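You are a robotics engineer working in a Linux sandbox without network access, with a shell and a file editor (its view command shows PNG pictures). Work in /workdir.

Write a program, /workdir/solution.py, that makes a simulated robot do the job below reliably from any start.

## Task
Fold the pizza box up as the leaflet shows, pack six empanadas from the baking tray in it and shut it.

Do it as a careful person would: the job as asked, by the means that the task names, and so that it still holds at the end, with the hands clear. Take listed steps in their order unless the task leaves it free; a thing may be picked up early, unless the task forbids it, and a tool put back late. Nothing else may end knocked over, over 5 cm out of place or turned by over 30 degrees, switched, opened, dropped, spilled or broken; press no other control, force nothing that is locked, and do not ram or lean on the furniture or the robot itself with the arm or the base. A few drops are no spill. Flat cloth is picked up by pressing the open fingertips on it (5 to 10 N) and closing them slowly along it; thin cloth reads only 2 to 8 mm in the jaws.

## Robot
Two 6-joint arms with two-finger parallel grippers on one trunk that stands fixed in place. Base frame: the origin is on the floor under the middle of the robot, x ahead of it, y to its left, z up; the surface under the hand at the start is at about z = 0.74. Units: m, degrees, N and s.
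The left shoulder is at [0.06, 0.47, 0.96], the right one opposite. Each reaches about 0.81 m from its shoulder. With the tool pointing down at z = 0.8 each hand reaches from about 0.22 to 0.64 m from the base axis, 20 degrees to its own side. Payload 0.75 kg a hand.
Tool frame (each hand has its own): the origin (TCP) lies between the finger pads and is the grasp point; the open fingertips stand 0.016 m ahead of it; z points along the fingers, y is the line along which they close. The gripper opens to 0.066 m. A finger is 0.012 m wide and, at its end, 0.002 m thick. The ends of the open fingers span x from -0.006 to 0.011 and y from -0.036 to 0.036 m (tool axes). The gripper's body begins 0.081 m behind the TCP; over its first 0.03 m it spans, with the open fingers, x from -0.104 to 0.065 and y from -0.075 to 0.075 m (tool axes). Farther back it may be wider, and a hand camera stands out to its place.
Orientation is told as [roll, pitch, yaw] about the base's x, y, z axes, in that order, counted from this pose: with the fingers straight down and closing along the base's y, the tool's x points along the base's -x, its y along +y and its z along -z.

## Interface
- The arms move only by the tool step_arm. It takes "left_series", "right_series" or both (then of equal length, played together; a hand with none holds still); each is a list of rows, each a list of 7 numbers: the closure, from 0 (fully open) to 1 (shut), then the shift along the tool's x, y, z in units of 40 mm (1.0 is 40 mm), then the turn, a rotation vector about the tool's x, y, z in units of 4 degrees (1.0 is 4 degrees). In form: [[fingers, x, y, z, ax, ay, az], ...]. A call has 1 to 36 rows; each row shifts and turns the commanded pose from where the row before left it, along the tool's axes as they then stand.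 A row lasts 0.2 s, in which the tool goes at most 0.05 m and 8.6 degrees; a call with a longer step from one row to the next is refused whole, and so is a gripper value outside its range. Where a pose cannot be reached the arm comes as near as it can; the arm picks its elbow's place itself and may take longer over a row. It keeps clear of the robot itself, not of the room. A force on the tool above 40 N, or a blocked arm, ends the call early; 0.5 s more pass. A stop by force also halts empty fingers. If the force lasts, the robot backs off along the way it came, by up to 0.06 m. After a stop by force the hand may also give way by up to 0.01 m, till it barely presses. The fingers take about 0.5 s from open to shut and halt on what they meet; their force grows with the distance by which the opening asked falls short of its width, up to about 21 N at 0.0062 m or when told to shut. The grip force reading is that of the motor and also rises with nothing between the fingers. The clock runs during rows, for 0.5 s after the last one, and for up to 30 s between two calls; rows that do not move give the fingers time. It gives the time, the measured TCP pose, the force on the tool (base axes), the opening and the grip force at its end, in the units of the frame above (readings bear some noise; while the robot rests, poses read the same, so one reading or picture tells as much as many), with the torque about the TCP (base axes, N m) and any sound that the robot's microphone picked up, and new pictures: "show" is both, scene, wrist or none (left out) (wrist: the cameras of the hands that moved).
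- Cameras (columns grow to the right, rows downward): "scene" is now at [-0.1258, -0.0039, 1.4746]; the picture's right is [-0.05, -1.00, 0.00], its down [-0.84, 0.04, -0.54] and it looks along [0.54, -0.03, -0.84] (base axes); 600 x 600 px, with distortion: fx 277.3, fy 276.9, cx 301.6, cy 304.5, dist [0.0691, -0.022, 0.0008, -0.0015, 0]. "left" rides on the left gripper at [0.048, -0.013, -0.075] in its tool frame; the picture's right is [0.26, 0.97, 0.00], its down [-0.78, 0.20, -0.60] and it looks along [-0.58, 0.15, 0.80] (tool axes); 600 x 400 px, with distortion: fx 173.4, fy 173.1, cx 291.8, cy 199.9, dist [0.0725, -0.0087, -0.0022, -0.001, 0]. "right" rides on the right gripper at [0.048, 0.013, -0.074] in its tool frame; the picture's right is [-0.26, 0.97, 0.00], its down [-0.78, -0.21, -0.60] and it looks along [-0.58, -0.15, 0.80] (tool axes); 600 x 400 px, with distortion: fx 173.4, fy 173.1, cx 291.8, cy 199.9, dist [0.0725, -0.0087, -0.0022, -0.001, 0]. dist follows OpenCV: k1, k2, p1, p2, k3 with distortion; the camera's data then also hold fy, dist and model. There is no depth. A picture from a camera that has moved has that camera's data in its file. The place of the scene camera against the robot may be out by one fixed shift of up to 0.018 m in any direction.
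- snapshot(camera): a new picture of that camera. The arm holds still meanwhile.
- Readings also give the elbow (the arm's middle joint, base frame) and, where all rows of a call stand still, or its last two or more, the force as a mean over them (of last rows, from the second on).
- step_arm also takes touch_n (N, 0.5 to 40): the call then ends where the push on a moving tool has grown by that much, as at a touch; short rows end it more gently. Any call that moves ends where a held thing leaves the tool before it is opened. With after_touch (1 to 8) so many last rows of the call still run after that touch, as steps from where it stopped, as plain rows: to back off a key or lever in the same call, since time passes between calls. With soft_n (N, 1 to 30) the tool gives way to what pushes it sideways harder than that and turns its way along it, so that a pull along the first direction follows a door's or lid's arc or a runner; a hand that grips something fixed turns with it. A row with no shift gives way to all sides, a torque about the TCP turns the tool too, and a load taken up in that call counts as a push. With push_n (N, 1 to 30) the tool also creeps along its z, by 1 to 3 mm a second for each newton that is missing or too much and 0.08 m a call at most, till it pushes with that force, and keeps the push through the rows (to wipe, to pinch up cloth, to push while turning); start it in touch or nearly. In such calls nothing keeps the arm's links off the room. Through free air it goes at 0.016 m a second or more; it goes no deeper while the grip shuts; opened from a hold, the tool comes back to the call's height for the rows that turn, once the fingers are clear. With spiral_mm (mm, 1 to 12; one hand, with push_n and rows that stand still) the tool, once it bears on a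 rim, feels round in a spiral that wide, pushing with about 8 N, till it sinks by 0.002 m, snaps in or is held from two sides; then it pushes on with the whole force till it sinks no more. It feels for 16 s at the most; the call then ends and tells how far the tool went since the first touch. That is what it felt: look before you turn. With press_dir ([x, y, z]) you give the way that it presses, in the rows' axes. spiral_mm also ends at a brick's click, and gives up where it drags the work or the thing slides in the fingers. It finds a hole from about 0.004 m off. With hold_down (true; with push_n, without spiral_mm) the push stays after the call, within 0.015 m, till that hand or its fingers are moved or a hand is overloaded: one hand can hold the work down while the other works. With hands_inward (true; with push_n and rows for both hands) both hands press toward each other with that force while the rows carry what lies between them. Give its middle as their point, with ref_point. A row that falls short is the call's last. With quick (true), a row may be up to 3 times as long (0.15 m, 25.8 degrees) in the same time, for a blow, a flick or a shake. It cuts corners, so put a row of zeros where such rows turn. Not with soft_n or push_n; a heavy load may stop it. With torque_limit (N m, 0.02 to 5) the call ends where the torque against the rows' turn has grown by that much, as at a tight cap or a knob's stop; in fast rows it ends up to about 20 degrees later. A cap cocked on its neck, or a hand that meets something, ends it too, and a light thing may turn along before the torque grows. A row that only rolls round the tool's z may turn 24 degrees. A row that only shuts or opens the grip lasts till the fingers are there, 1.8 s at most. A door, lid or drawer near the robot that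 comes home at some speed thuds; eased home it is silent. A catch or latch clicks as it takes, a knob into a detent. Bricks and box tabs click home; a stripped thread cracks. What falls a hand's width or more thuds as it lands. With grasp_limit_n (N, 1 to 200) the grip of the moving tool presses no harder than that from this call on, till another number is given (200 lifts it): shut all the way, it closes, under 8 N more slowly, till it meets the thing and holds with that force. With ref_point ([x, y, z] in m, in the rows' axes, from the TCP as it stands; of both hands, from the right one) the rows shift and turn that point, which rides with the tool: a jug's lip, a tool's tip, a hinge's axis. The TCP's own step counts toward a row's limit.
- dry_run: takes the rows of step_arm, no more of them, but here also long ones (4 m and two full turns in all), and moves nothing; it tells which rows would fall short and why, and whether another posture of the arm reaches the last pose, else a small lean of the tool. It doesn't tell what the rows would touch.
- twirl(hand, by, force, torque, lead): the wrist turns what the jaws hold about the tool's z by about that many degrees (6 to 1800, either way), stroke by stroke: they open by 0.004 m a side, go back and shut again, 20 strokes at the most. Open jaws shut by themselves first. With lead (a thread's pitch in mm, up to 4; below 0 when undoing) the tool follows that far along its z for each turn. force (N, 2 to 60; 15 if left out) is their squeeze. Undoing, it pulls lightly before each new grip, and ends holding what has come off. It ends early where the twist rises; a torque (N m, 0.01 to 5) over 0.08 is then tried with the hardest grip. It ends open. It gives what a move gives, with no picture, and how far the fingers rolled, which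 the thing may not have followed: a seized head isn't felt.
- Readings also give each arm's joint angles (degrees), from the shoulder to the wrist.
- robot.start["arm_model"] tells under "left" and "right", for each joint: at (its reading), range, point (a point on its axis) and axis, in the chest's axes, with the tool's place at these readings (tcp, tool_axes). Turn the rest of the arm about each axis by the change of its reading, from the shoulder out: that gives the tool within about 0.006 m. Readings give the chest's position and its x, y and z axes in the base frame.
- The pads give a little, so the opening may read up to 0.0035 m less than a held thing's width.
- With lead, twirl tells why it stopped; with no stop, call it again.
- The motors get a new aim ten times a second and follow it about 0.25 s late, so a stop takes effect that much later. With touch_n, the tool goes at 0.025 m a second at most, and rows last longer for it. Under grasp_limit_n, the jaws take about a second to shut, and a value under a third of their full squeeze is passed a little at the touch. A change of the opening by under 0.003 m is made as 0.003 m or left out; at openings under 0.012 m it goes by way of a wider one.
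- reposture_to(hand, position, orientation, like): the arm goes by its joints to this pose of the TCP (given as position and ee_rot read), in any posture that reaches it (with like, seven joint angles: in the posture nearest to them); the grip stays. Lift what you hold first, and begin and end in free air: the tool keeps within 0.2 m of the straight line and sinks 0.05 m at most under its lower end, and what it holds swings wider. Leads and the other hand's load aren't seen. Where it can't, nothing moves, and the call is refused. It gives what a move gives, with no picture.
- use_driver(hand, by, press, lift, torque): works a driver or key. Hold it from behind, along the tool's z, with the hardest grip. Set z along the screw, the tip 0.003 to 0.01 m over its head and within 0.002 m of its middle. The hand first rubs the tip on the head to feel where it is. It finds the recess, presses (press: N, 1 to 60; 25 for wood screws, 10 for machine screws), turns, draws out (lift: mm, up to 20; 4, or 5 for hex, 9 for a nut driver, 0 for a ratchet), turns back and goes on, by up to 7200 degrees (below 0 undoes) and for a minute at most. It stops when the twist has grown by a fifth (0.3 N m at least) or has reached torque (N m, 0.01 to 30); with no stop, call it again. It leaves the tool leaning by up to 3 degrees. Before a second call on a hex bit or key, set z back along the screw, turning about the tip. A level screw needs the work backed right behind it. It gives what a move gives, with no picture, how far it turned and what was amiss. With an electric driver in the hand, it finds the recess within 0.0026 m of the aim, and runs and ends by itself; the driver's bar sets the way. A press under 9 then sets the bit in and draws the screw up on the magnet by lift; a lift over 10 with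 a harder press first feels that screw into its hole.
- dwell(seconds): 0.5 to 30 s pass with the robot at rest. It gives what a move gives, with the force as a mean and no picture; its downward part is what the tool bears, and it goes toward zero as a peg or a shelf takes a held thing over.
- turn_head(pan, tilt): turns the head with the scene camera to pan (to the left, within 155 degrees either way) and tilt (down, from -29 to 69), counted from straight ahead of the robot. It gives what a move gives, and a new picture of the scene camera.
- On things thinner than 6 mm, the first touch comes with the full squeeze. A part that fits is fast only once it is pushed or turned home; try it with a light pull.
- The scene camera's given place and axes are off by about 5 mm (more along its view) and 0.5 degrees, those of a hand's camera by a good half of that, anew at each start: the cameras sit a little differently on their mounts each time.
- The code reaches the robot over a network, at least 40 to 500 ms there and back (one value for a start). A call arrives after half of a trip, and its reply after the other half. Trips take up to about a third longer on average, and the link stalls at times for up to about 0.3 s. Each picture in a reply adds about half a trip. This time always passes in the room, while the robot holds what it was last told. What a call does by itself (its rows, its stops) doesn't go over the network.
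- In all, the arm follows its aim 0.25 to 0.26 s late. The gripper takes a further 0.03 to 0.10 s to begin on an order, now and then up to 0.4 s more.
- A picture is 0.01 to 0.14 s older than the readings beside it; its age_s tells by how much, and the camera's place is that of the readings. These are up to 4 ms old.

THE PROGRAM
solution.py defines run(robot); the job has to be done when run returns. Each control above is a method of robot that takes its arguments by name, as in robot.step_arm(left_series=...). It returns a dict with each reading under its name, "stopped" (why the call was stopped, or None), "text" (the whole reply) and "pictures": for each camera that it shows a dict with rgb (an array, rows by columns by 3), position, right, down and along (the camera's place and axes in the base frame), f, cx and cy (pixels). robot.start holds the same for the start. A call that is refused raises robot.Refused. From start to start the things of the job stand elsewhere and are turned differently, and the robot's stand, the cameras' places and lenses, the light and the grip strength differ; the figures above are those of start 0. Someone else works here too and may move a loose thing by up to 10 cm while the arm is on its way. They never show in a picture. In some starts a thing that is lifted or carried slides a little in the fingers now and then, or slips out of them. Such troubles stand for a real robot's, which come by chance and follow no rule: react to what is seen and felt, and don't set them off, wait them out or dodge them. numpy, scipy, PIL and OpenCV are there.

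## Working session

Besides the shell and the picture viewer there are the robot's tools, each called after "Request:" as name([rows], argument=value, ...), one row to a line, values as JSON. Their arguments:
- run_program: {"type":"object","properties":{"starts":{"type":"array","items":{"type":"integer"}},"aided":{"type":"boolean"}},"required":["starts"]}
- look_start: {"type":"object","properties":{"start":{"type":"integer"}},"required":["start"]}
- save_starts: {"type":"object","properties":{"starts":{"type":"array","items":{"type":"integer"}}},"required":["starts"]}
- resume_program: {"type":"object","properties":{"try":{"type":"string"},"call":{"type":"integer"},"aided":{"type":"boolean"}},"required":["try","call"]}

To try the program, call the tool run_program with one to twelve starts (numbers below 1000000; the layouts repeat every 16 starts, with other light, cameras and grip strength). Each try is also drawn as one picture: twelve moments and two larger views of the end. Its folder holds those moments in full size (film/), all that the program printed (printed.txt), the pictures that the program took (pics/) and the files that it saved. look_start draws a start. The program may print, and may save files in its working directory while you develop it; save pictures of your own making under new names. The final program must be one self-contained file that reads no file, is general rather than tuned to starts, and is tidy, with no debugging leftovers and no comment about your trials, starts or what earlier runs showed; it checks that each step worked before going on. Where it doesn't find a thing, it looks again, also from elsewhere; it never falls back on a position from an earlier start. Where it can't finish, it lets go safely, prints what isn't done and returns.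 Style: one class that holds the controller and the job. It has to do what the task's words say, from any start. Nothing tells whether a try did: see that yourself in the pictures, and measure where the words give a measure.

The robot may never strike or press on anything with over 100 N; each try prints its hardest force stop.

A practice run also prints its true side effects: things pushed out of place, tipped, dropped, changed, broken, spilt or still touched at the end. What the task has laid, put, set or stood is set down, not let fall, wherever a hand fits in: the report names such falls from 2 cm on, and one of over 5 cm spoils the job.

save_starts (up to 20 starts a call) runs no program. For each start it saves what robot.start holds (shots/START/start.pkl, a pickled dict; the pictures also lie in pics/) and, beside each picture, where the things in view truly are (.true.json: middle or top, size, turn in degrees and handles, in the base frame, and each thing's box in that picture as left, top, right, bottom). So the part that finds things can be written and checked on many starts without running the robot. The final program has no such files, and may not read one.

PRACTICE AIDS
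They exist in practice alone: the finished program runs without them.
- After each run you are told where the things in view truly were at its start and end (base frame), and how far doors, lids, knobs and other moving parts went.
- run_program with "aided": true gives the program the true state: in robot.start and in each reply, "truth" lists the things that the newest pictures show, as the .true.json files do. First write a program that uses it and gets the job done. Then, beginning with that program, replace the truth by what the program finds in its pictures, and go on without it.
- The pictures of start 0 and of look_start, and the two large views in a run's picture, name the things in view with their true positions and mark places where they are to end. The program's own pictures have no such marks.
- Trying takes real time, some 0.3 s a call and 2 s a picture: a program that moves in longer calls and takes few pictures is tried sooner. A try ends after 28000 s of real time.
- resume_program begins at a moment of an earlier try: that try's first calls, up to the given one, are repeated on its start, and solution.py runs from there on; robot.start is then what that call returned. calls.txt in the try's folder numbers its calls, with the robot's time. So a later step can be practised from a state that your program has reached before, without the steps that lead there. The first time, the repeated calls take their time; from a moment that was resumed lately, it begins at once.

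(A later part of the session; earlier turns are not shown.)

View /workdir/pics/a.png

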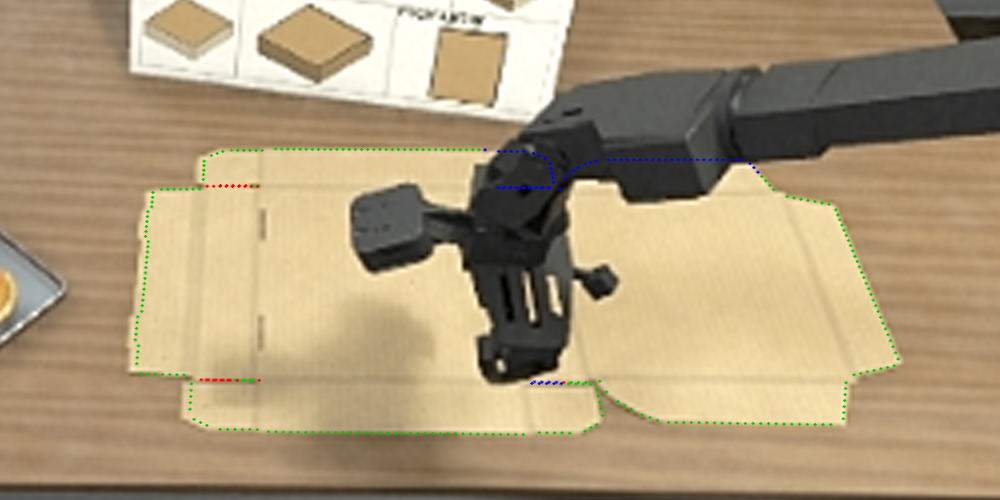

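```bash
cd /workdir; ls; wc -l src/* dev/*.py; cat mk.sh; cat src/a_head.py src/c_core.py
```

```text
__pycache__
dev
last.sh
mk.sh
pics
runs
shots
solution.py
src
start0
truthlist.py
   127 src/a_head.py
   264 src/b_see.py
   148 src/c_core.py
    83 src/d_look.py
   147 src/e_fold.py
   121 dev/base0.py
   131 dev/base1.py
    28 dev/bundle.py
   221 dev/core.py
    53 dev/dbg.py
    32 dev/exp1.py
    19 dev/fitk.py
    30 dev/fitsag.py
     7 dev/fitsag2.py
    15 dev/fitsag3.py
    86 dev/fold.py
    34 dev/geo.py
    50 dev/kin.py
    79 dev/lid.py
    20 dev/mont.py
    27 dev/mos2.py
    27 dev/mosaic.py
    67 dev/pnp.py
   197 dev/see.py
    32 dev/st.py
     7 dev/t.py
    29 dev/t1.py
    39 dev/t2.py
    20 dev/t3.py
     9 dev/t4.py
    13 dev/t5.py
    73 dev/t_old1.py
    27 dev/t_roll.py
    10 dev/t_shut.py
    69 dev/two.py
  2341 total
#!/bin/bash
# usage: mk.sh [test file [run mark]]
cd /workdir; cat src/[a-y]_*.py > solution.py
if [ -z "$1" ]; then cat src/z_run.py >> solution.py; else cat dev/dbg.py >> solution.py
if [ -n "$2" ]; then python3 - "$2" "$3" <<'P'
import json,sys,re,glob
d=glob.glob('/workdir/runs/%s'%sys.argv[1])[0]; st=json.load(open(d+'/states.json'))[sys.argv[2]]; t=st.pop('time')
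open('/workdir/solution.py','a').write('STATE=%r\n'%st)
print(d,t,[l[:60] for l in open(d+'/calls.txt') if re.search(r'\b%s\b'%re.escape('%.1f'%t),l[:40])])
P
fi; cat $1 >> solution.py; fi
python3 -c "import ast;ast.parse(open('/workdir/solution.py').read())"
import re
import cv2
import numpy as np
from scipy.spatial.transform import Rotation as Rot

X, Y, Z = np.eye(3)
DOWN = np.diag([-1.0, 1.0, -1.0])
SIDE = {'left': -1, 'right': 1}
UPPER = np.array([0.06, 0.0, 0.3])
FORE, HAND = 0.3, 0.1996
FLANGE = np.array([[0, 0, 1], [0, 1, 0], [-1, 0, 0.0]])
GIVE = np.radians([0.5, 0.27, 0.22, 0.5, 0.42, 2.0])
PLAY = np.radians([0.24, 0.2, 0.34, 0.16, 0.15, 0.2])
LOWEST, HIGHEST = np.radians([[-170, -100, -74, -170, 12, -170], [170, 66, 84, 170, 122, 170]])
WIDE = 0.066
TABLE = 0.74
CARD = 0.003


def unit(v):
    v = np.array(v, float)
    return v / np.linalg.norm(v)


def rot(axis, deg):
    return Rot.from_rotvec(unit(axis) * np.radians(deg)).as_matrix()


def spin(k, a):
    c, s = np.cos(a), np.sin(a)
    M = np.eye(3)
    i, j = (k + 1) % 3, (k + 2) % 3
    M[i, i] = M[j, j] = c
    M[j, i], M[i, j] = s, -s
    return M


def shoulder(h):
    return np.array([0.06, -0.47 * SIDE[h], 0.96])


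def frames(h, q):
    S = shoulder(h)
    A = spin(2, q[0])
    B = A @ spin(1, q[1])
    C = B @ spin(1, q[2])
    D = C @ spin(0, q[3])
    F = D @ spin(1, q[4])
    E = S + B @ UPPER
    W = E + C[:, 0] * FORE
    axes = np.array([A[:, 2], A[:, 1], B[:, 1], C[:, 0], D[:, 1], F[:, 0]])
    return W + F[:, 0] * HAND, F @ spin(0, q[5]) @ FLANGE, np.array([S, S, E, W, W, W]), axes


def fk(h, q):
    return frames(h, q)[:2]


def ik(h, p, R):
    d = p - R[:, 2] * HAND - shoulder(h)
    r, far, a = np.hypot(d[0], d[1]), np.linalg.norm(d), np.linalg.norm(UPPER)
    if far > a + FORE - 1e-4:
        return None
    rise = np.arctan2(d[2], r) + np.arccos((a * a + far * far - FORE ** 2) / (2 * a * far))
    q0, q1 = np.arctan2(d[1], d[0]), np.arctan2(UPPER[2], UPPER[0]) - rise
    q2 = -np.arctan2(d[2] - a * np.sin(rise), r - a * np.cos(rise)) - q1
    M = (spin(2, q0) @ spin(1, q1 + q2)).T @ R @ FLANGE.T
    return np.array([q0, q1, q2, np.arctan2(M[1, 0], -M[2, 0]), np.arccos(np.clip(M[0, 0], -1, 1)),
                     np.arctan2(M[0, 1], M[0, 2])])


def reachable(h, pose):
    q = ik(h, *pose)
    return q is not None and bool(((LOWEST < q) & (q < HIGHEST)).all())


def yielding(h, q, load=None):
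    """How far the joints give way under the arm's weight and a load (force, tool point)."""
    P, R, pts, axes = frames(h, q)
    lever = lambda at, force: (np.cross(at - pts, force) * axes).sum(1)
    w, p = lever(pts[3], -Z), lever(P, -Z)
    give = np.radians([0, 2.1 * w[1] + 0.5 * p[1], 0.5 * w[2] + 0.6 * p[2], 2 * p[3], 0.1 + 1.5 * p[4], 0])
    return give if load is None else give + GIVE * lever(P + R @ load[1], load[0])


def between(a, b, step, turn, n=1):
    rv = Rot.from_matrix(a[1].T @ b[1]).as_rotvec()
    n = int(np.ceil(max(n, np.linalg.norm(b[0] - a[0]) / step, np.degrees(np.linalg.norm(rv)) / turn) - 1e-6))
    return [(a[0] + (b[0] - a[0]) * t, a[1] @ Rot.from_rotvec(rv * t).as_matrix()) for t in np.arange(1, n + 1) / n]


def tip(side=0, width=0.0):
    """The end of one finger's pad (side 1 or -1) or the point between them, in the tool frame."""
    return np.array([0.0025, side * width / 2, 0.016])


def at(point, R, t=tip()):
    """The pose that puts the tool point t at this place."""
    return np.array(point, float) - R @ t, R


def tool(z, y):
    z = unit(z)
    y = unit(y - z * (y @ z))
    return np.c_[np.cross(y, z), y, z]


def leaning(h, p, least=0):
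    """The hand's natural posture at a place: fingers down, leaning outward as far as the reach needs."""
    v = (p - shoulder(h)) * [1, 1, 0]
    a = max(np.radians(least), np.arcsin(np.clip((np.linalg.norm(v) - 0.535) / 0.2156, 0, 0.75)))
    return tool(unit(v) * np.sin(a) - Z * np.cos(a), np.cross(Z, v))


def rim(length, d, angle, lean):
    """A raised panel's edge from a fingertip that stands d inside its crease: across the jaws, and up the finger."""
    a, b = np.radians([angle, lean])
    u, v = d + length * np.cos(a) + CARD / 2 * np.sin(a), length * np.sin(a) - CARD / 2 * (1 + np.cos(a))
    return u * np.cos(b) + v * np.sin(b), v * np.cos(b) - u * np.sin(b)


def span(length, d, angle, lean):
    """The opening at which the other finger then holds the panel at that angle."""
    if angle <= lean + 90:
        return rim(length, d, angle, lean)[0]
    a, b = np.radians([angle, lean])
    return (d * np.sin(a) + CARD / 2 * (1 + np.cos(a))) / np.sin(a - b)


class GiveUp(Exception):
    pass


class Job:
    def __init__(self, robot):
        self.robot, self.now = robot, robot.start
        self.x = np.r_[0.42, -0.1, np.zeros(64)]
        self.jaws = {h: self.now[h + '_opening'] for h in SIDE}
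        self.cmd = {h: self.read(h) for h in SIDE}
        self.aim, self.way, self.bias, self.load = {}, {}, {}, {}
        self.push = 0
        for h in SIDE:
            self.resync(h)

    # ---- arms
    def read(self, h):
        return (np.array(self.now[h + '_position']),
                Rot.from_euler('xyz', self.now[h + '_ee_rot'], degrees=True).as_matrix() @ DOWN)

    def joints(self, h):
        a, s = np.radians(self.now[h + '_joint angles']), SIDE[h]
        q = ik(h, *self.read(h))
        if q is None:
            q = np.array([s * a[0], a[1], a[3] - np.pi / 2, s * a[4], a[5], s * a[6]])
        return q + self.x[OFFSET[h]]

    def pose(self, h):
        return fk(h, self.joints(h))

    def point(self, h, t):
        p, R = self.pose(h)
        return p + R @ t

    def width(self, h):
        return self.now[h + '_opening']

    def force(self, h):
        return np.array(self.now[h + '_wrist_force'])

    def resync(self, h):
        q = self.joints(h)
        give, asked = yielding(h, q), ik(h, *self.cmd[h])
        self.aim[h], self.bias[h], self.load[h] = fk(h, q), np.zeros(6), (np.zeros(3), tip())
        self.way[h] = np.zeros(6) if asked is None else np.clip(
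            (asked + self.x[OFFSET[h]] + give - q) / (PLAY + 0.4 * abs(give)), -1, 1)

    def reposture(self, h, p, R):
        q, s = ik(h, np.array(p, float), R) - self.x[OFFSET[h]], SIDE[h]
        p, R = fk(h, q)
        like = np.degrees([s * q[0], q[1], 0, q[2] + np.pi / 2, s * q[3], q[4], s * q[5]])
        self.now = self.robot.reposture_to(hand=h, position=p.tolist(), like=like.tolist(),
                                           orientation=Rot.from_matrix(R @ DOWN).as_euler('xyz', degrees=True).tolist())
        self.cmd[h] = p, R
        self.resync(h)

    def lay(self, h, poses, jaws=None, load=None, step=0.025, turn=6, rows=1):
        """Commanded poses and openings that bring the soft arm through the poses, bearing the load at the last."""
        path, last = [], self.aim[h]
        jaws = np.broadcast_to(self.jaws[h] if jaws is None else jaws, len(poses))
        ramp, width = np.ndim(jaws.base) > 0, self.jaws[h]
        for pose, w in zip(poses, jaws):
            part = between(last, pose, step, turn, rows)
            path += zip(part, np.linspace(width if ramp else w, w, len(part) + 1)[1:])
            last, width = pose, w
        load, old = load or (np.zeros(3), self.load[h][1]), self.load[h]
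        plan, q0, cmd = [], ik(h, *self.aim[h]), self.cmd[h]
        for i, (pose, w) in enumerate(path):
            q, f = ik(h, *pose), (i + 1) / len(path)
            if q is None:
                raise GiveUp('a place is out of reach')
            self.way[h], q0 = np.clip(self.way[h] + (q - q0) / np.radians(0.25), -1, 1), q
            give = yielding(h, q, (old[0] + (load[0] - old[0]) * f, old[1] + (load[1] - old[1]) * f))
            nxt = fk(h, q - self.x[OFFSET[h]] - give + (PLAY + 0.4 * abs(give)) * self.way[h] + self.bias[h])
            plan += [(c, w) for c in between(cmd, nxt, 0.048, 8.4)]
            cmd = nxt
        self.aim[h], self.load[h] = last, load
        return plan

    def play(self, plans, **options):
        n = max(map(len, plans.values()))
        for i in range(0, n, 36):
            series, past = {}, {}
            for h, plan in plans.items():
                (p, R), rows = self.cmd[h], []
                past[h] = [(self.cmd[h], self.jaws[h])] + (plan + [plan[-1]] * n)[i:min(n, i + 36)]
                for (p2, R2), w in past[h][1:]:
                    turn = np.degrees(Rot.from_matrix(R.T @ R2).as_rotvec())
                    rows.append(np.r_[np.clip(1 - w / WIDE, 0, 1), R.T @ (p2 - p) / 0.04, turn / 4].tolist())
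                    p, R = p2, R2
                series[h + '_series'], (self.cmd[h], self.jaws[h]) = rows, past[h][-1]
            self.now = self.robot.step_arm(**series, **options)
            why = self.now['stopped']
            if why:
                row = re.search(r'row (\d+)', why)
                for h in plans:
                    k = min(int(row[1]), len(past[h]) - 1) if row else 1
                    (a, _), (b, R) = past[h][k - 1][0], past[h][k][0]
                    along = (self.read(h)[0] - a) @ (b - a) / max((b - a) @ (b - a), 1e-12)
                    self.cmd[h] = self.read(h) if 'measured one' in why or not row else (a + (b - a) * along, R)
                    self.jaws[h] = past[h][k][1]
                    self.resync(h)
                return False
        return True

    def go(self, h, *poses, jaws=None, load=None, step=0.025, turn=6, rows=1, **options):
        return self.play({h: self.lay(h, poses, jaws, load, step, turn, rows)}, **options)

    def grip(self, h, width, **options):
        return self.play({h: [(self.cmd[h], width)]}, **options)

    def settle(self, h, within=0.001, tries=3):
        """Takes out what the joints' friction has left between the pose aimed at and the one read."""
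        for _ in range(tries):
            if np.linalg.norm(self.aim[h][0] - self.pose(h)[0]) < within:
                return
            error = ik(h, *self.aim[h]) - self.joints(h)
            large = abs(error) > np.radians([0.08, 0.08, 0.1, 0.2, 0.2, 0.4])
            self.bias[h] += np.where(large, 0.8 * error, 0)
            self.way[h] = np.where(large, np.sign(error), self.way[h])
            self.go(h, self.aim[h], load=self.load[h])

    def travel(self, h, pose, jaws=None):
        """A move through free air, joint by joint."""
        if not reachable(h, pose):
            raise GiveUp('a place is out of reach')
        a, b = ik(h, *self.aim[h]), ik(h, *pose)
        n = int(abs(b - a).max() / 0.11) + 1
        self.go(h, *[fk(h, a + (b - a) * (k + 1) / n) for k in range(n)], jaws=jaws, step=0.045, turn=8.2)

    def rise(self, h, z=0.86):
        p, R = self.aim[h]
        if p[2] < z - 0.005:
            self.go(h, (p + Z * 0.004, R), (np.r_[p[:2], z], R))

    def over(self, h, pose, z=0.86, jaws=None):
        """Goes to a pose by way of the height z, unless it is close by."""
        p, R = pose
        if np.linalg.norm((p - self.aim[h][0])[:2]) > 0.035 or np.trace(R.T @ self.aim[h][1]) < 2.5:
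            self.rise(h, z)
            self.travel(h, (np.r_[p[:2], max(z, p[2])], R), jaws)
        self.go(h, pose, jaws=jaws)

    def park(self, h):
        self.rise(h, 0.88)
        self.travel(h, (np.array([0.33, -0.53 * SIDE[h], 1.0]), DOWN), WIDE)
```

```bash
cd /workdir; cat src/b_see.py src/d_look.py
```

```text
# ---- the blank: each panel's parent and outline (mm, anticlockwise, its first edge the crease)
def blank():
    panels = {'base': (None, [(-106.5, -112), (106.5, -112), (106.5, 111.3), (-106.5, 111.3)]),
              'front': ('base', [(-107.5, 111.3), (107.5, 111.3), (107.5, 160), (-107.5, 160)]),
              'top': ('front', [(-106, 160), (106, 160), (106, 167), (-106, 167)]),
              'inner': ('top', [(-103, 167), (103, 167), (102, 214.8), (-102, 214.8)]),
              'back': ('base', [(106.5, -112), (-106.5, -112), (-106.5, -162.5), (106.5, -162.5)]),
              'lid': ('back', [(101, -162.5), (-101, -162.5), (-101, -372), (101, -372)]),
              'flap': ('lid', [(97, -372), (-97, -372), (-86, -414), (86, -414)])}
    paired = {'side': ('base', [(106.5, 108), (106.5, -109), (156, -109), (156, 108)]),
              'front ear': ('side', [(109.3, 108), (154, 108), (154, 147), (143.2, 168), (109.3, 168)]),
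              'back ear': ('side', [(154, -109), (109.8, -109), (109.8, -164.8), (143, -164.8), (154, -146)]),
              'wing': ('lid', [(101, -169), (101, -367), (143, -351), (143, -213), (135, -194), (122, -177.5),
                               (112, -171)])}
    for name, (parent, outline) in paired.items():
        for s in (1, -1):
            order = outline if s > 0 else outline[1::-1] + outline[:1:-1]
            panels[name, s] = ((parent, s) if parent in paired else parent), [(s * x, y) for x, y in order]
    return {k: (parent, np.c_[np.array(o) / 1000, np.zeros(len(o))]) for k, (parent, o) in panels.items()}


PANELS = blank()
NAMES = list(PANELS)
PARENT = np.array([NAMES.index(p) if p else 0 for p, _ in PANELS.values()])
CREASE = np.array([o[0] for _, o in PANELS.values()])
AXIS = np.array([unit(o[1] - o[0]) for _, o in PANELS.values()])
CROSS = np.cross(np.eye(3)[None], AXIS[:, None])


def outlines():
    """Points along the panels' edges, and each panel's edges as lines with the inside below zero."""
    points, lines = [], np.zeros((len(NAMES), 7, 3))
    for i, (_, outline) in enumerate(PANELS.values()):
        for j, (a, b) in enumerate(zip(outline, np.roll(outline, -1, 0))):
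            along, length = unit(b - a), np.linalg.norm(b - a)
            out = np.cross(along, Z)
            lines[i, j] = out[0], out[1], -out @ a
            shared = any(PARENT[k] == i and AXIS[k] @ along < -0.999 and abs((CREASE[k] - a) @ out) < 0.001
                         for k in range(1, len(NAMES)))
            if not shared and length > 0.01:
                points += [np.r_[i, j == 0, a + along * d, along, out] for d in np.arange(0.004, length - 0.003, 0.006)]
    points = np.array(points)
    points[(points[:, 3] > 0.2147) & (abs(abs(points[:, 2]) - 0.059) < 0.017), 3] += 0.0031
    return points[:, 0].astype(int), points[:, 1] > 0, points[:, 2:5], points[:, 5:8], points[:, 8:], lines


OWNER, FOLD, SPOT, ALONG, OUT, LINES = outlines()

# The estimate: the box (x, y, yaw, height), its creases, the joints' offsets, and for each camera
# its lasting error and that of one picture.
ANGLE = {name: 3 + i for i, name in enumerate(NAMES) if i}
OFFSET = {'left': slice(18, 24), 'right': slice(24, 30)}
MOUNT = {'left': slice(30, 36), 'right': slice(36, 42), 'scene': slice(42, 48)}
JITTER = {'left': slice(48, 54), 'right': slice(54, 60), 'scene': slice(60, 66)}
# Views of the flat blank: the hand's place on it, its lean outward and aside, and its yaw.
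VIEWS = {'right': [(-0.02, -0.14, 0.24, -20, 10, -20), (-0.1, -0.22, 0.24, -10, -20, 80), (0.02, -0.32, 0.1, 0, 40, 80),
                   (-0.04, -0.18, 0.1, 20, 40, 70), (0.06, -0.16, 0.1, -20, -40, 70), (-0.1, 0.02, 0.1, -20, -10, -20),
                   (0.04, -0.02, 0.1, 40, -40, -30), (-0.08, -0.14, 0.18, 40, -20, -90), (0.1, -0.2, 0.18, 30, 40, -90),
                   (-0.04, -0.32, 0.14, -20, 40, -30)],
         'left': [(0.02, 0.2, 0.24, 10, -20, -70), (-0.02, 0, 0.24, 40, -20, 80), (-0.1, 0.02, 0.14, 20, 40, 80),
                  (0, 0.12, 0.08, 20, -40, 90), (-0.08, 0.22, 0.08, -10, -30, 50), (-0.08, 0.22, 0.14, 40, -30, 30),
                  (-0.1, 0.12, 0.14, 10, 40, -20), (0.04, 0.18, 0.1, 10, -30, -90), (-0.04, 0.2, 0.1, -20, -30, -50),
                  (0.04, 0.24, 0.08, 40, -40, -40)]}
AREA = np.array([[0.05, 0.85], [-0.75, 0.65]])


def placed(x):
    """Each panel's turn and shift from the flat blank to the base frame."""
    a = x[3:18, None, None]
    turns = np.eye(3) + np.sin(a) * CROSS + (1 - np.cos(a)) * CROSS @ CROSS
    R, t = [spin(2, x[2])], [np.array([x[0], x[1], TABLE + CARD / 2 + x[3]])]
    for H, c, k in zip(turns[1:], CREASE[1:], PARENT[1:]):
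        t.append(t[k] + R[k] @ (c - H @ c))
        R.append(R[k] @ H)
    return np.array(R), np.array(t)


def prepare(name, picture, pose=None):
    """A picture with its camera's data (against the tool, if on a hand) and the layers in which edges are sought."""
    rgb = picture['rgb'].astype(np.float32)
    p, R = np.array(picture['position']), np.array([picture[k] for k in ('right', 'down', 'along')]).T
    if pose:
        p, R = pose[1].T @ (p - pose[0]), pose[1].T @ R
    grey = cv2.GaussianBlur(rgb.mean(2), (0, 0), 0.7)
    r, g, b = np.log(cv2.GaussianBlur(rgb, (0, 0), 1.0) + 4).transpose(2, 0, 1)
    hidden = cv2.dilate((r - b < np.interp(grey, [30, 60, 90, 150, 170], [0.9, 0.45, 0.22, 0.1, -1])).astype(np.uint8), np.ones((3, 3)))
    hidden = cv2.morphologyEx(hidden, cv2.MORPH_OPEN, np.ones((7, 7)))
    return dict(picture, name=name, p=p, R=R, q=ik(name, *pose) if pose else None, warm=r - b,
                layers=np.dstack([np.log(grey + 8), g - (r + b) / 2, 1 - hidden]).astype(np.float32))


def camera(view, x):
    error = x[MOUNT[view['name']]] + x[JITTER[view['name']]]
    p, R = view['p'] + error[:3], cv2.Rodrigues(error[3:])[0] @ view['R']
    if view['q'] is None:
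        return p, R
    P, T = fk(view['name'], view['q'] + x[OFFSET[view['name']]])
    return P + T @ p, T @ R


def project(view, x, points):
    p, R = camera(view, x)
    c = (points - p) @ R
    u, v = c[:, :2].T / np.maximum(c[:, 2], 1e-3)
    k1, k2, p1, p2 = view['dist'][:4]
    r = np.minimum(u * u + v * v, 5)
    g = 1 + k1 * r + k2 * r * r
    return np.c_[view['f'] * (u * g + 2 * p1 * u * v + p2 * (r + 2 * u * u)) + view['cx'],
                 view['fy'] * (v * g + p1 * (r + 2 * v * v) + 2 * p2 * u * v) + view['cy']]


def trace(view, x, reach=4):
    """The edges that a view should show, and how much like an edge the picture is across each (half pixels)."""
    R, t = placed(x)
    eye, own = camera(view, x)[0], R[OWNER]
    sight = eye - np.einsum('nij,nj->ni', own, SPOT) - t[OWNER]
    local = np.einsum('nji,nj->ni', own, sight)
    face, other = local[:, 2], np.einsum('ni,ni->n', R[PARENT[OWNER], :, 2], sight)
    bent = x[3 + OWNER]
    inside = (face > 0) & (other > 0)
    across = np.where(inside, np.tan(np.minimum(bent, 2) / 2), -np.sin(bent / 2)) * FOLD
    up = np.where(FOLD, np.where(inside, 1, -np.cos(bent / 2)), -np.sign(face * (local * OUT).sum(1)))
    spots = SPOT + CARD / 2 * (up[:, None] * Z - across[:, None] * OUT)
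    points = np.einsum('nij,nj->ni', own, spots) + t[OWNER]
    start, way = np.einsum('kji,kj->ki', R, eye - t), np.einsum('kji,nj->nki', R, points - eye)
    depth = -start[:, 2] / np.where(way[..., 2] == 0, 1e-9, way[..., 2])
    hit = start + way * depth[..., None] + Z
    hit = (np.einsum('nki,kei->nke', hit, LINES) <= 0).all(2) & (depth > 0) & (OWNER[:, None] != np.arange(len(R)))
    alone = ~(hit & (depth > 1)).any(1) & ~(FOLD & (face * other > 0))
    spots[:, 2] = np.where(FOLD | alone | (own[:, 2, 2] > 0.99), spots[:, 2], np.sign(face) * CARD / 2)
    points = np.einsum('nij,nj->ni', own, spots) + t[OWNER]
    uv = project(view, x, points)
    along = project(view, x, points + np.einsum('nij,nj->ni', own, ALONG) * 1e-4) - uv
    length = np.linalg.norm(along, axis=1, keepdims=True) + 1e-12
    along /= length
    normal = along[:, ::-1] * [1, -1] * -np.sign(face)[:, None]
    keep = (~(hit & (depth < 1)).any(1) & (~FOLD | (bent > 0.5)) & (length[:, 0] > 0.008)
            & (abs(uv * 2 / view['rgb'].shape[1::-1] - 1) < 1 + reach / 300).all(1))
    if keep.sum() == 0:
        return None
    uv, along, normal, alone = uv[keep], along[keep], normal[keep], alone[keep, None]
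    grid = uv[:, None] + normal[:, None] * np.arange(-reach - 2, reach + 2.1, 0.5)[:, None]
    grey, hue, clear = (sum(cv2.remap(view['layers'], (grid + k * along[:, None]).astype(np.float32), None,
                                      cv2.INTER_LINEAR) for k in (-1.5, 0, 1.5)) / 3).transpose(2, 0, 1)
    step, tint = abs(grey[:, 2:-6] - grey[:, 6:-2]), hue[:, :-8] - hue[:, 8:]
    clear = np.minimum(clear[:, :-8], clear[:, 8:]) > 0.99
    strength = np.where(alone, np.maximum(0.6 * step / 0.15 + 0.6 * tint / 0.06, 0), step / 0.15)
    return dict(view=view, owner=OWNER[keep], spots=spots[keep], uv=uv, normal=normal, clear=clear,
                strength=strength * clear, weight=np.minimum(length[keep, 0] * 15, 1))


def shifted(edges, x):
    """How far (pixels) the traced edges lie across themselves under another estimate."""
    R, t = placed(x)
    points = np.einsum('nij,nj->ni', R[edges['owner']], edges['spots']) + t[edges['owner']]
    return ((project(edges['view'], x, points) - edges['uv']) * edges['normal']).sum(1)


def linear(views, x, root, reach):
    """Edge strengths of all views, with the edges' shift for each of the directions in root."""
    traced = [e for e in (trace(v, x, reach) for v in views) if e]
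    J = np.array([np.concatenate([shifted(e, x + d * 1e-4) for e in traced]) / 1e-4 for d in root.T]).T
    return J, *(np.concatenate([e[k] for e in traced]) for k in ('strength', 'clear', 'weight'))


def likeness(strength, clear, blur):
    table = np.where(clear, np.tanh(strength), 0.3).astype(np.float32)
    return cv2.GaussianBlur(cv2.dilate(table, np.ones((1, 2 * int(blur) + 1))), (0, 1), 2 * blur)


def search(views, x, root, z, reach, wide):
    """The best guess near x + root z, by rounds of random draws."""
    J, strength, clear, weight = linear(views, x + root @ z, root, reach)
    _, size, ways = np.linalg.svd(J, full_matrices=False)
    ways = ways[size > 0.4 * np.sqrt(len(J))]
    if not len(ways):
        return z
    A, rng = (J @ ways.T).astype(np.float32), np.random.default_rng(0)
    mean, cov, rows = np.zeros(len(ways)), np.eye(len(ways)) * wide ** 2, np.arange(len(J))
    for blur in np.geomspace(max(reach / 8, 1), 0.6, 6):
        table = likeness(strength, clear, blur)
        draws = rng.multivariate_normal(mean, cov, 1200)
        draws[0] = mean
        k = np.clip((draws.astype(np.float32) @ A.T + reach) * 2 + 0.5, 0, 4 * reach).astype(int)
        score = table[rows, k] @ weight - 1.0 * ((z + draws @ ways) ** 2).sum(1)
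        best = draws[np.argsort(-score)[:30]]
        mean, cov = best[:5].mean(0), np.atleast_2d(np.cov(best.T)) + 0.05 * cov
    return z + mean @ ways


def refine(views, x, root, z):
    """Least squares onto the nearest edges; gives the step, its covariance and the share of edges found."""
    for reach, scale in ((4, 1.5), (3, 0.8), (2, 0.5)):
        J, strength, clear, weight = linear(views, x + root @ z, root, reach)
        k = np.arange(-reach, reach + 0.1, 0.5)
        j = np.argmax((strength * np.exp(-0.5 * (k / reach) ** 2))[:, 1:-1], 1) + 1
        a, b, c = (strength[np.arange(len(j)), j + d] for d in (-1, 0, 1))
        gap = k[j] + 0.25 * np.clip((a - c) / np.minimum(a - 2 * b + c, -1e-6), -2, 2)
        found = (b > 0.45) & (b >= np.maximum(a, c)) & (np.minimum(a, c) > 0)
        step = np.zeros(len(z))
        for _ in range(4):
            w = weight * found * np.tanh(b) / (scale ** 2 + (gap - J @ step) ** 2) / 4
            info = J.T @ (J * w[:, None]) + np.eye(len(z))
            step = np.linalg.solve(info, J.T @ (w * gap) - z)
        z = z + step
    seen = weight * clear[:, 2 * reach]
    return z, np.linalg.inv(info), seen @ (found & (abs(gap - J @ step) < 1.2)) / (seen.sum() + 10)


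def agreement(views, x):
    traced = [e for e in (trace(v, x, 1) for v in views) if e]
    return sum((e['weight'] * e['clear'][:, 2]) @ (np.tanh(e['strength'].max(1)) - 0.5) for e in traced)


def match(views, x, cov, moved=None):
    """Fits the estimate to the pictures; gives it with its covariance and the share of the edges that were found."""
    x, cov = x.copy(), cov.copy()
    for view in views:
        cov[JITTER[view['name']], JITTER[view['name']]] = np.diag([0.0007] * 3 + [0.003] * 3) ** 2
    for name in moved or {}:
        cov[ANGLE[name], ANGLE[name]] = 0.15 ** 2
    size, ways = np.linalg.eigh(cov)
    root = ways[:, size > 1e-12] * np.sqrt(size[size > 1e-12])
    if not any(trace(view, x) for view in views):
        return x, cov, 0
    z = search(views, x, root, np.zeros(root.shape[1]), 36, 1)
    z = search(views, x, root, z, 12, 0.3)
    for name, (low, high) in (moved or {}).items():
        k, tried = ANGLE[name], []
        for a in np.radians(np.linspace(low, high, int((high - low) / 7) + 2)):
            y = np.r_[x[:k], a - root[k] @ z, x[k + 1:]]
            w = refine(views, y, root, search(views, y, root, z, 8, 0.25))[0]
            tried.append((agreement(views, y + root @ w) - 20 * abs(y[k] + root[k] @ w - x[k]), y, w))
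        _, x, z = max(tried, key=lambda t: t[0])
    z, known, share = refine(views, x, root, z)
    x, cov = x + root @ z, root @ known @ root.T
    x[48:], cov[48:], cov[:, 48:] = 0, 0, 0
    return x, cov, share


def from_above(view, x, image, z, cell):
    """The picture as laid on a level plane; rows run along the base's x, columns along its y."""
    u, v = np.meshgrid(np.arange(*AREA[0], cell), np.arange(*AREA[1], cell), indexing='ij')
    uv = project(view, x, np.c_[u.ravel(), v.ravel(), np.full(u.size, z)])
    return cv2.remap(image, uv.reshape(*u.shape, 2).astype(np.float32), None, cv2.INTER_LINEAR)


def locate(view, x, yaws, cell=0.005):
    """Where on the table the box's shape, as now folded, best covers what looks like card."""
    grey, hue, clear, warm = from_above(view, x, np.dstack([view['layers'], view['warm']]), TABLE, cell).transpose(2, 0, 1)
    brown = (clear > 0.9) & (warm > 0.2)
    card = np.clip((grey - np.median(grey[brown])) / 0.4, -0.5, 0.5) + np.clip((hue - np.median(hue[brown])) / 0.08, -1, 1)
    card, eye, found = np.where(brown, card, 0).astype(np.float32), camera(view, x)[0], []
    for yaw in yaws:
        shape = np.zeros((201, 201), np.float32)
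        for (_, outline), R, t in zip(PANELS.values(), *placed(np.r_[x[:2], yaw, x[3:]])):
            corners = outline @ R.T + t - eye
            corners = (eye + corners * (TABLE - eye[2]) / corners[:, 2:])[:, :2] - x[:2]
            cv2.fillConvexPoly(shape, np.round(corners[:, ::-1] / cell + 100).astype(np.int32), 1)
        score = cv2.filter2D(card, -1, shape - cv2.GaussianBlur(shape, (0, 0), 5), borderType=cv2.BORDER_CONSTANT)
        found.append((score.max(), *(AREA[:, 0] + np.array(np.unravel_index(score.argmax(), score.shape)) * cell), yaw))
    return np.r_[max(found)[1:], x[3:]]

    # ---- seeing
    def view(self, name):
        self.now = {**self.now, **self.robot.snapshot(camera=name)}
        return prepare(name, self.now['pictures'][name], self.read(name) if name in SIDE else None)

    def box(self):
        return np.r_[self.x[:2], TABLE + self.x[3]], spin(2, self.x[2])

    def spot(self, x, y, z):
        c, B = self.box()
        return c + B @ [x, y, z]

    def angle(self, name):
        return np.degrees(self.x[ANGLE[name]])

    def survey(self):
        """Finds the blank, then uses it as a target to learn the errors of the joints and cameras."""
        for h in SIDE:
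            self.park(h)
        spread = np.zeros(66)
        spread[3], spread[MOUNT['scene']] = 0.001, [0.008] * 3 + [0.007] * 3
        for h in SIDE:
            spread[OFFSET[h]], spread[MOUNT[h]] = np.radians([1.4, 0.8, 0.8, 2.5, 2.5, 2.5]), [0.003] * 3 + [0.004] * 3
        cov = self.anchor(np.diag(spread ** 2))
        for h in ('right', 'left'):
            good = 0
            for x, y, z, out, aside, yaw in VIEWS[h]:
                p = self.spot(x, y, z)
                R = tool(-Z, np.cross(Z, p - shoulder(h)))
                R = rot(-R[:, 0], aside) @ rot(R[:, 1], -out) @ rot(Z, yaw) @ R
                if not reachable(h, (p, R)):
                    continue
                self.travel(h, (p, R))
                guess, known, share = match([self.view(h)], self.x, cov)
                if share > 0.5:
                    self.x, cov, good = guess, known, good + 1
                else:
                    cov = self.anchor(cov)
            self.resync(h)
            self.park(h)
            if good < 5:
                raise GiveUp(f'the {h} hand camera does not show the blank well enough')

    def anchor(self, cov):
        """Finds the blank afresh with the head, keeping what is known of the robot."""
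        cov = cov.copy()
        cov[:3], cov[:, :3] = 0, 0
        cov[:3, :3] = np.diag([0.015, 0.015, 0.05]) ** 2
        for pan in (0, -25, 25, 0):
            self.robot.turn_head(pan=pan, tilt=55)
            scene = self.view('scene')
            guess, known, share = match([scene], locate(scene, self.x, np.radians(np.arange(-180, 180, 4))), cov)
            if share > 0.4:
                self.x = guess
                return known
        raise GiveUp('the blank is not in sight')

    def look(self, *hands, moved=None):
        """Measures the box anew; moved gives the range (degrees) of each crease that has been worked on."""
        views = [self.view(name) for name in ('scene',) + hands]
        spread = np.r_[0.012, 0.012, 0.04, 0, np.where(self.x[4:18] > 0.1, 0.03, 0), np.zeros(48)]
        guess, _, share = match(views, self.x, np.diag(spread ** 2), moved)
        if share < 0.5:
            start = locate(views[0], self.x, self.x[2] + np.radians(np.arange(-48, 49, 3)))
            guess, _, share = max((guess, _, share), match(views, start, np.diag(spread ** 2), moved), key=lambda m: m[2])
        if share > 0.33:
            self.x = guess
        return share > 0.33

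    def hover(self, h, place, moved=None, z=0.86, jaws=None):
        """Brings a hand to a pose that goes with the box, looks from there, and follows if the box has gone."""
        for k in range(4):
            pose = place()
            self.over(h, pose, z, jaws)
            if not self.look(h, moved=moved):
                self.rise(h, 0.94)
                if not self.look(h, moved=moved):
                    self.park(h)
                    self.look(h, moved=moved)
            elif np.linalg.norm(place()[0] - pose[0]) < 0.03:
                return
        raise GiveUp('the box is not where it should be')
```

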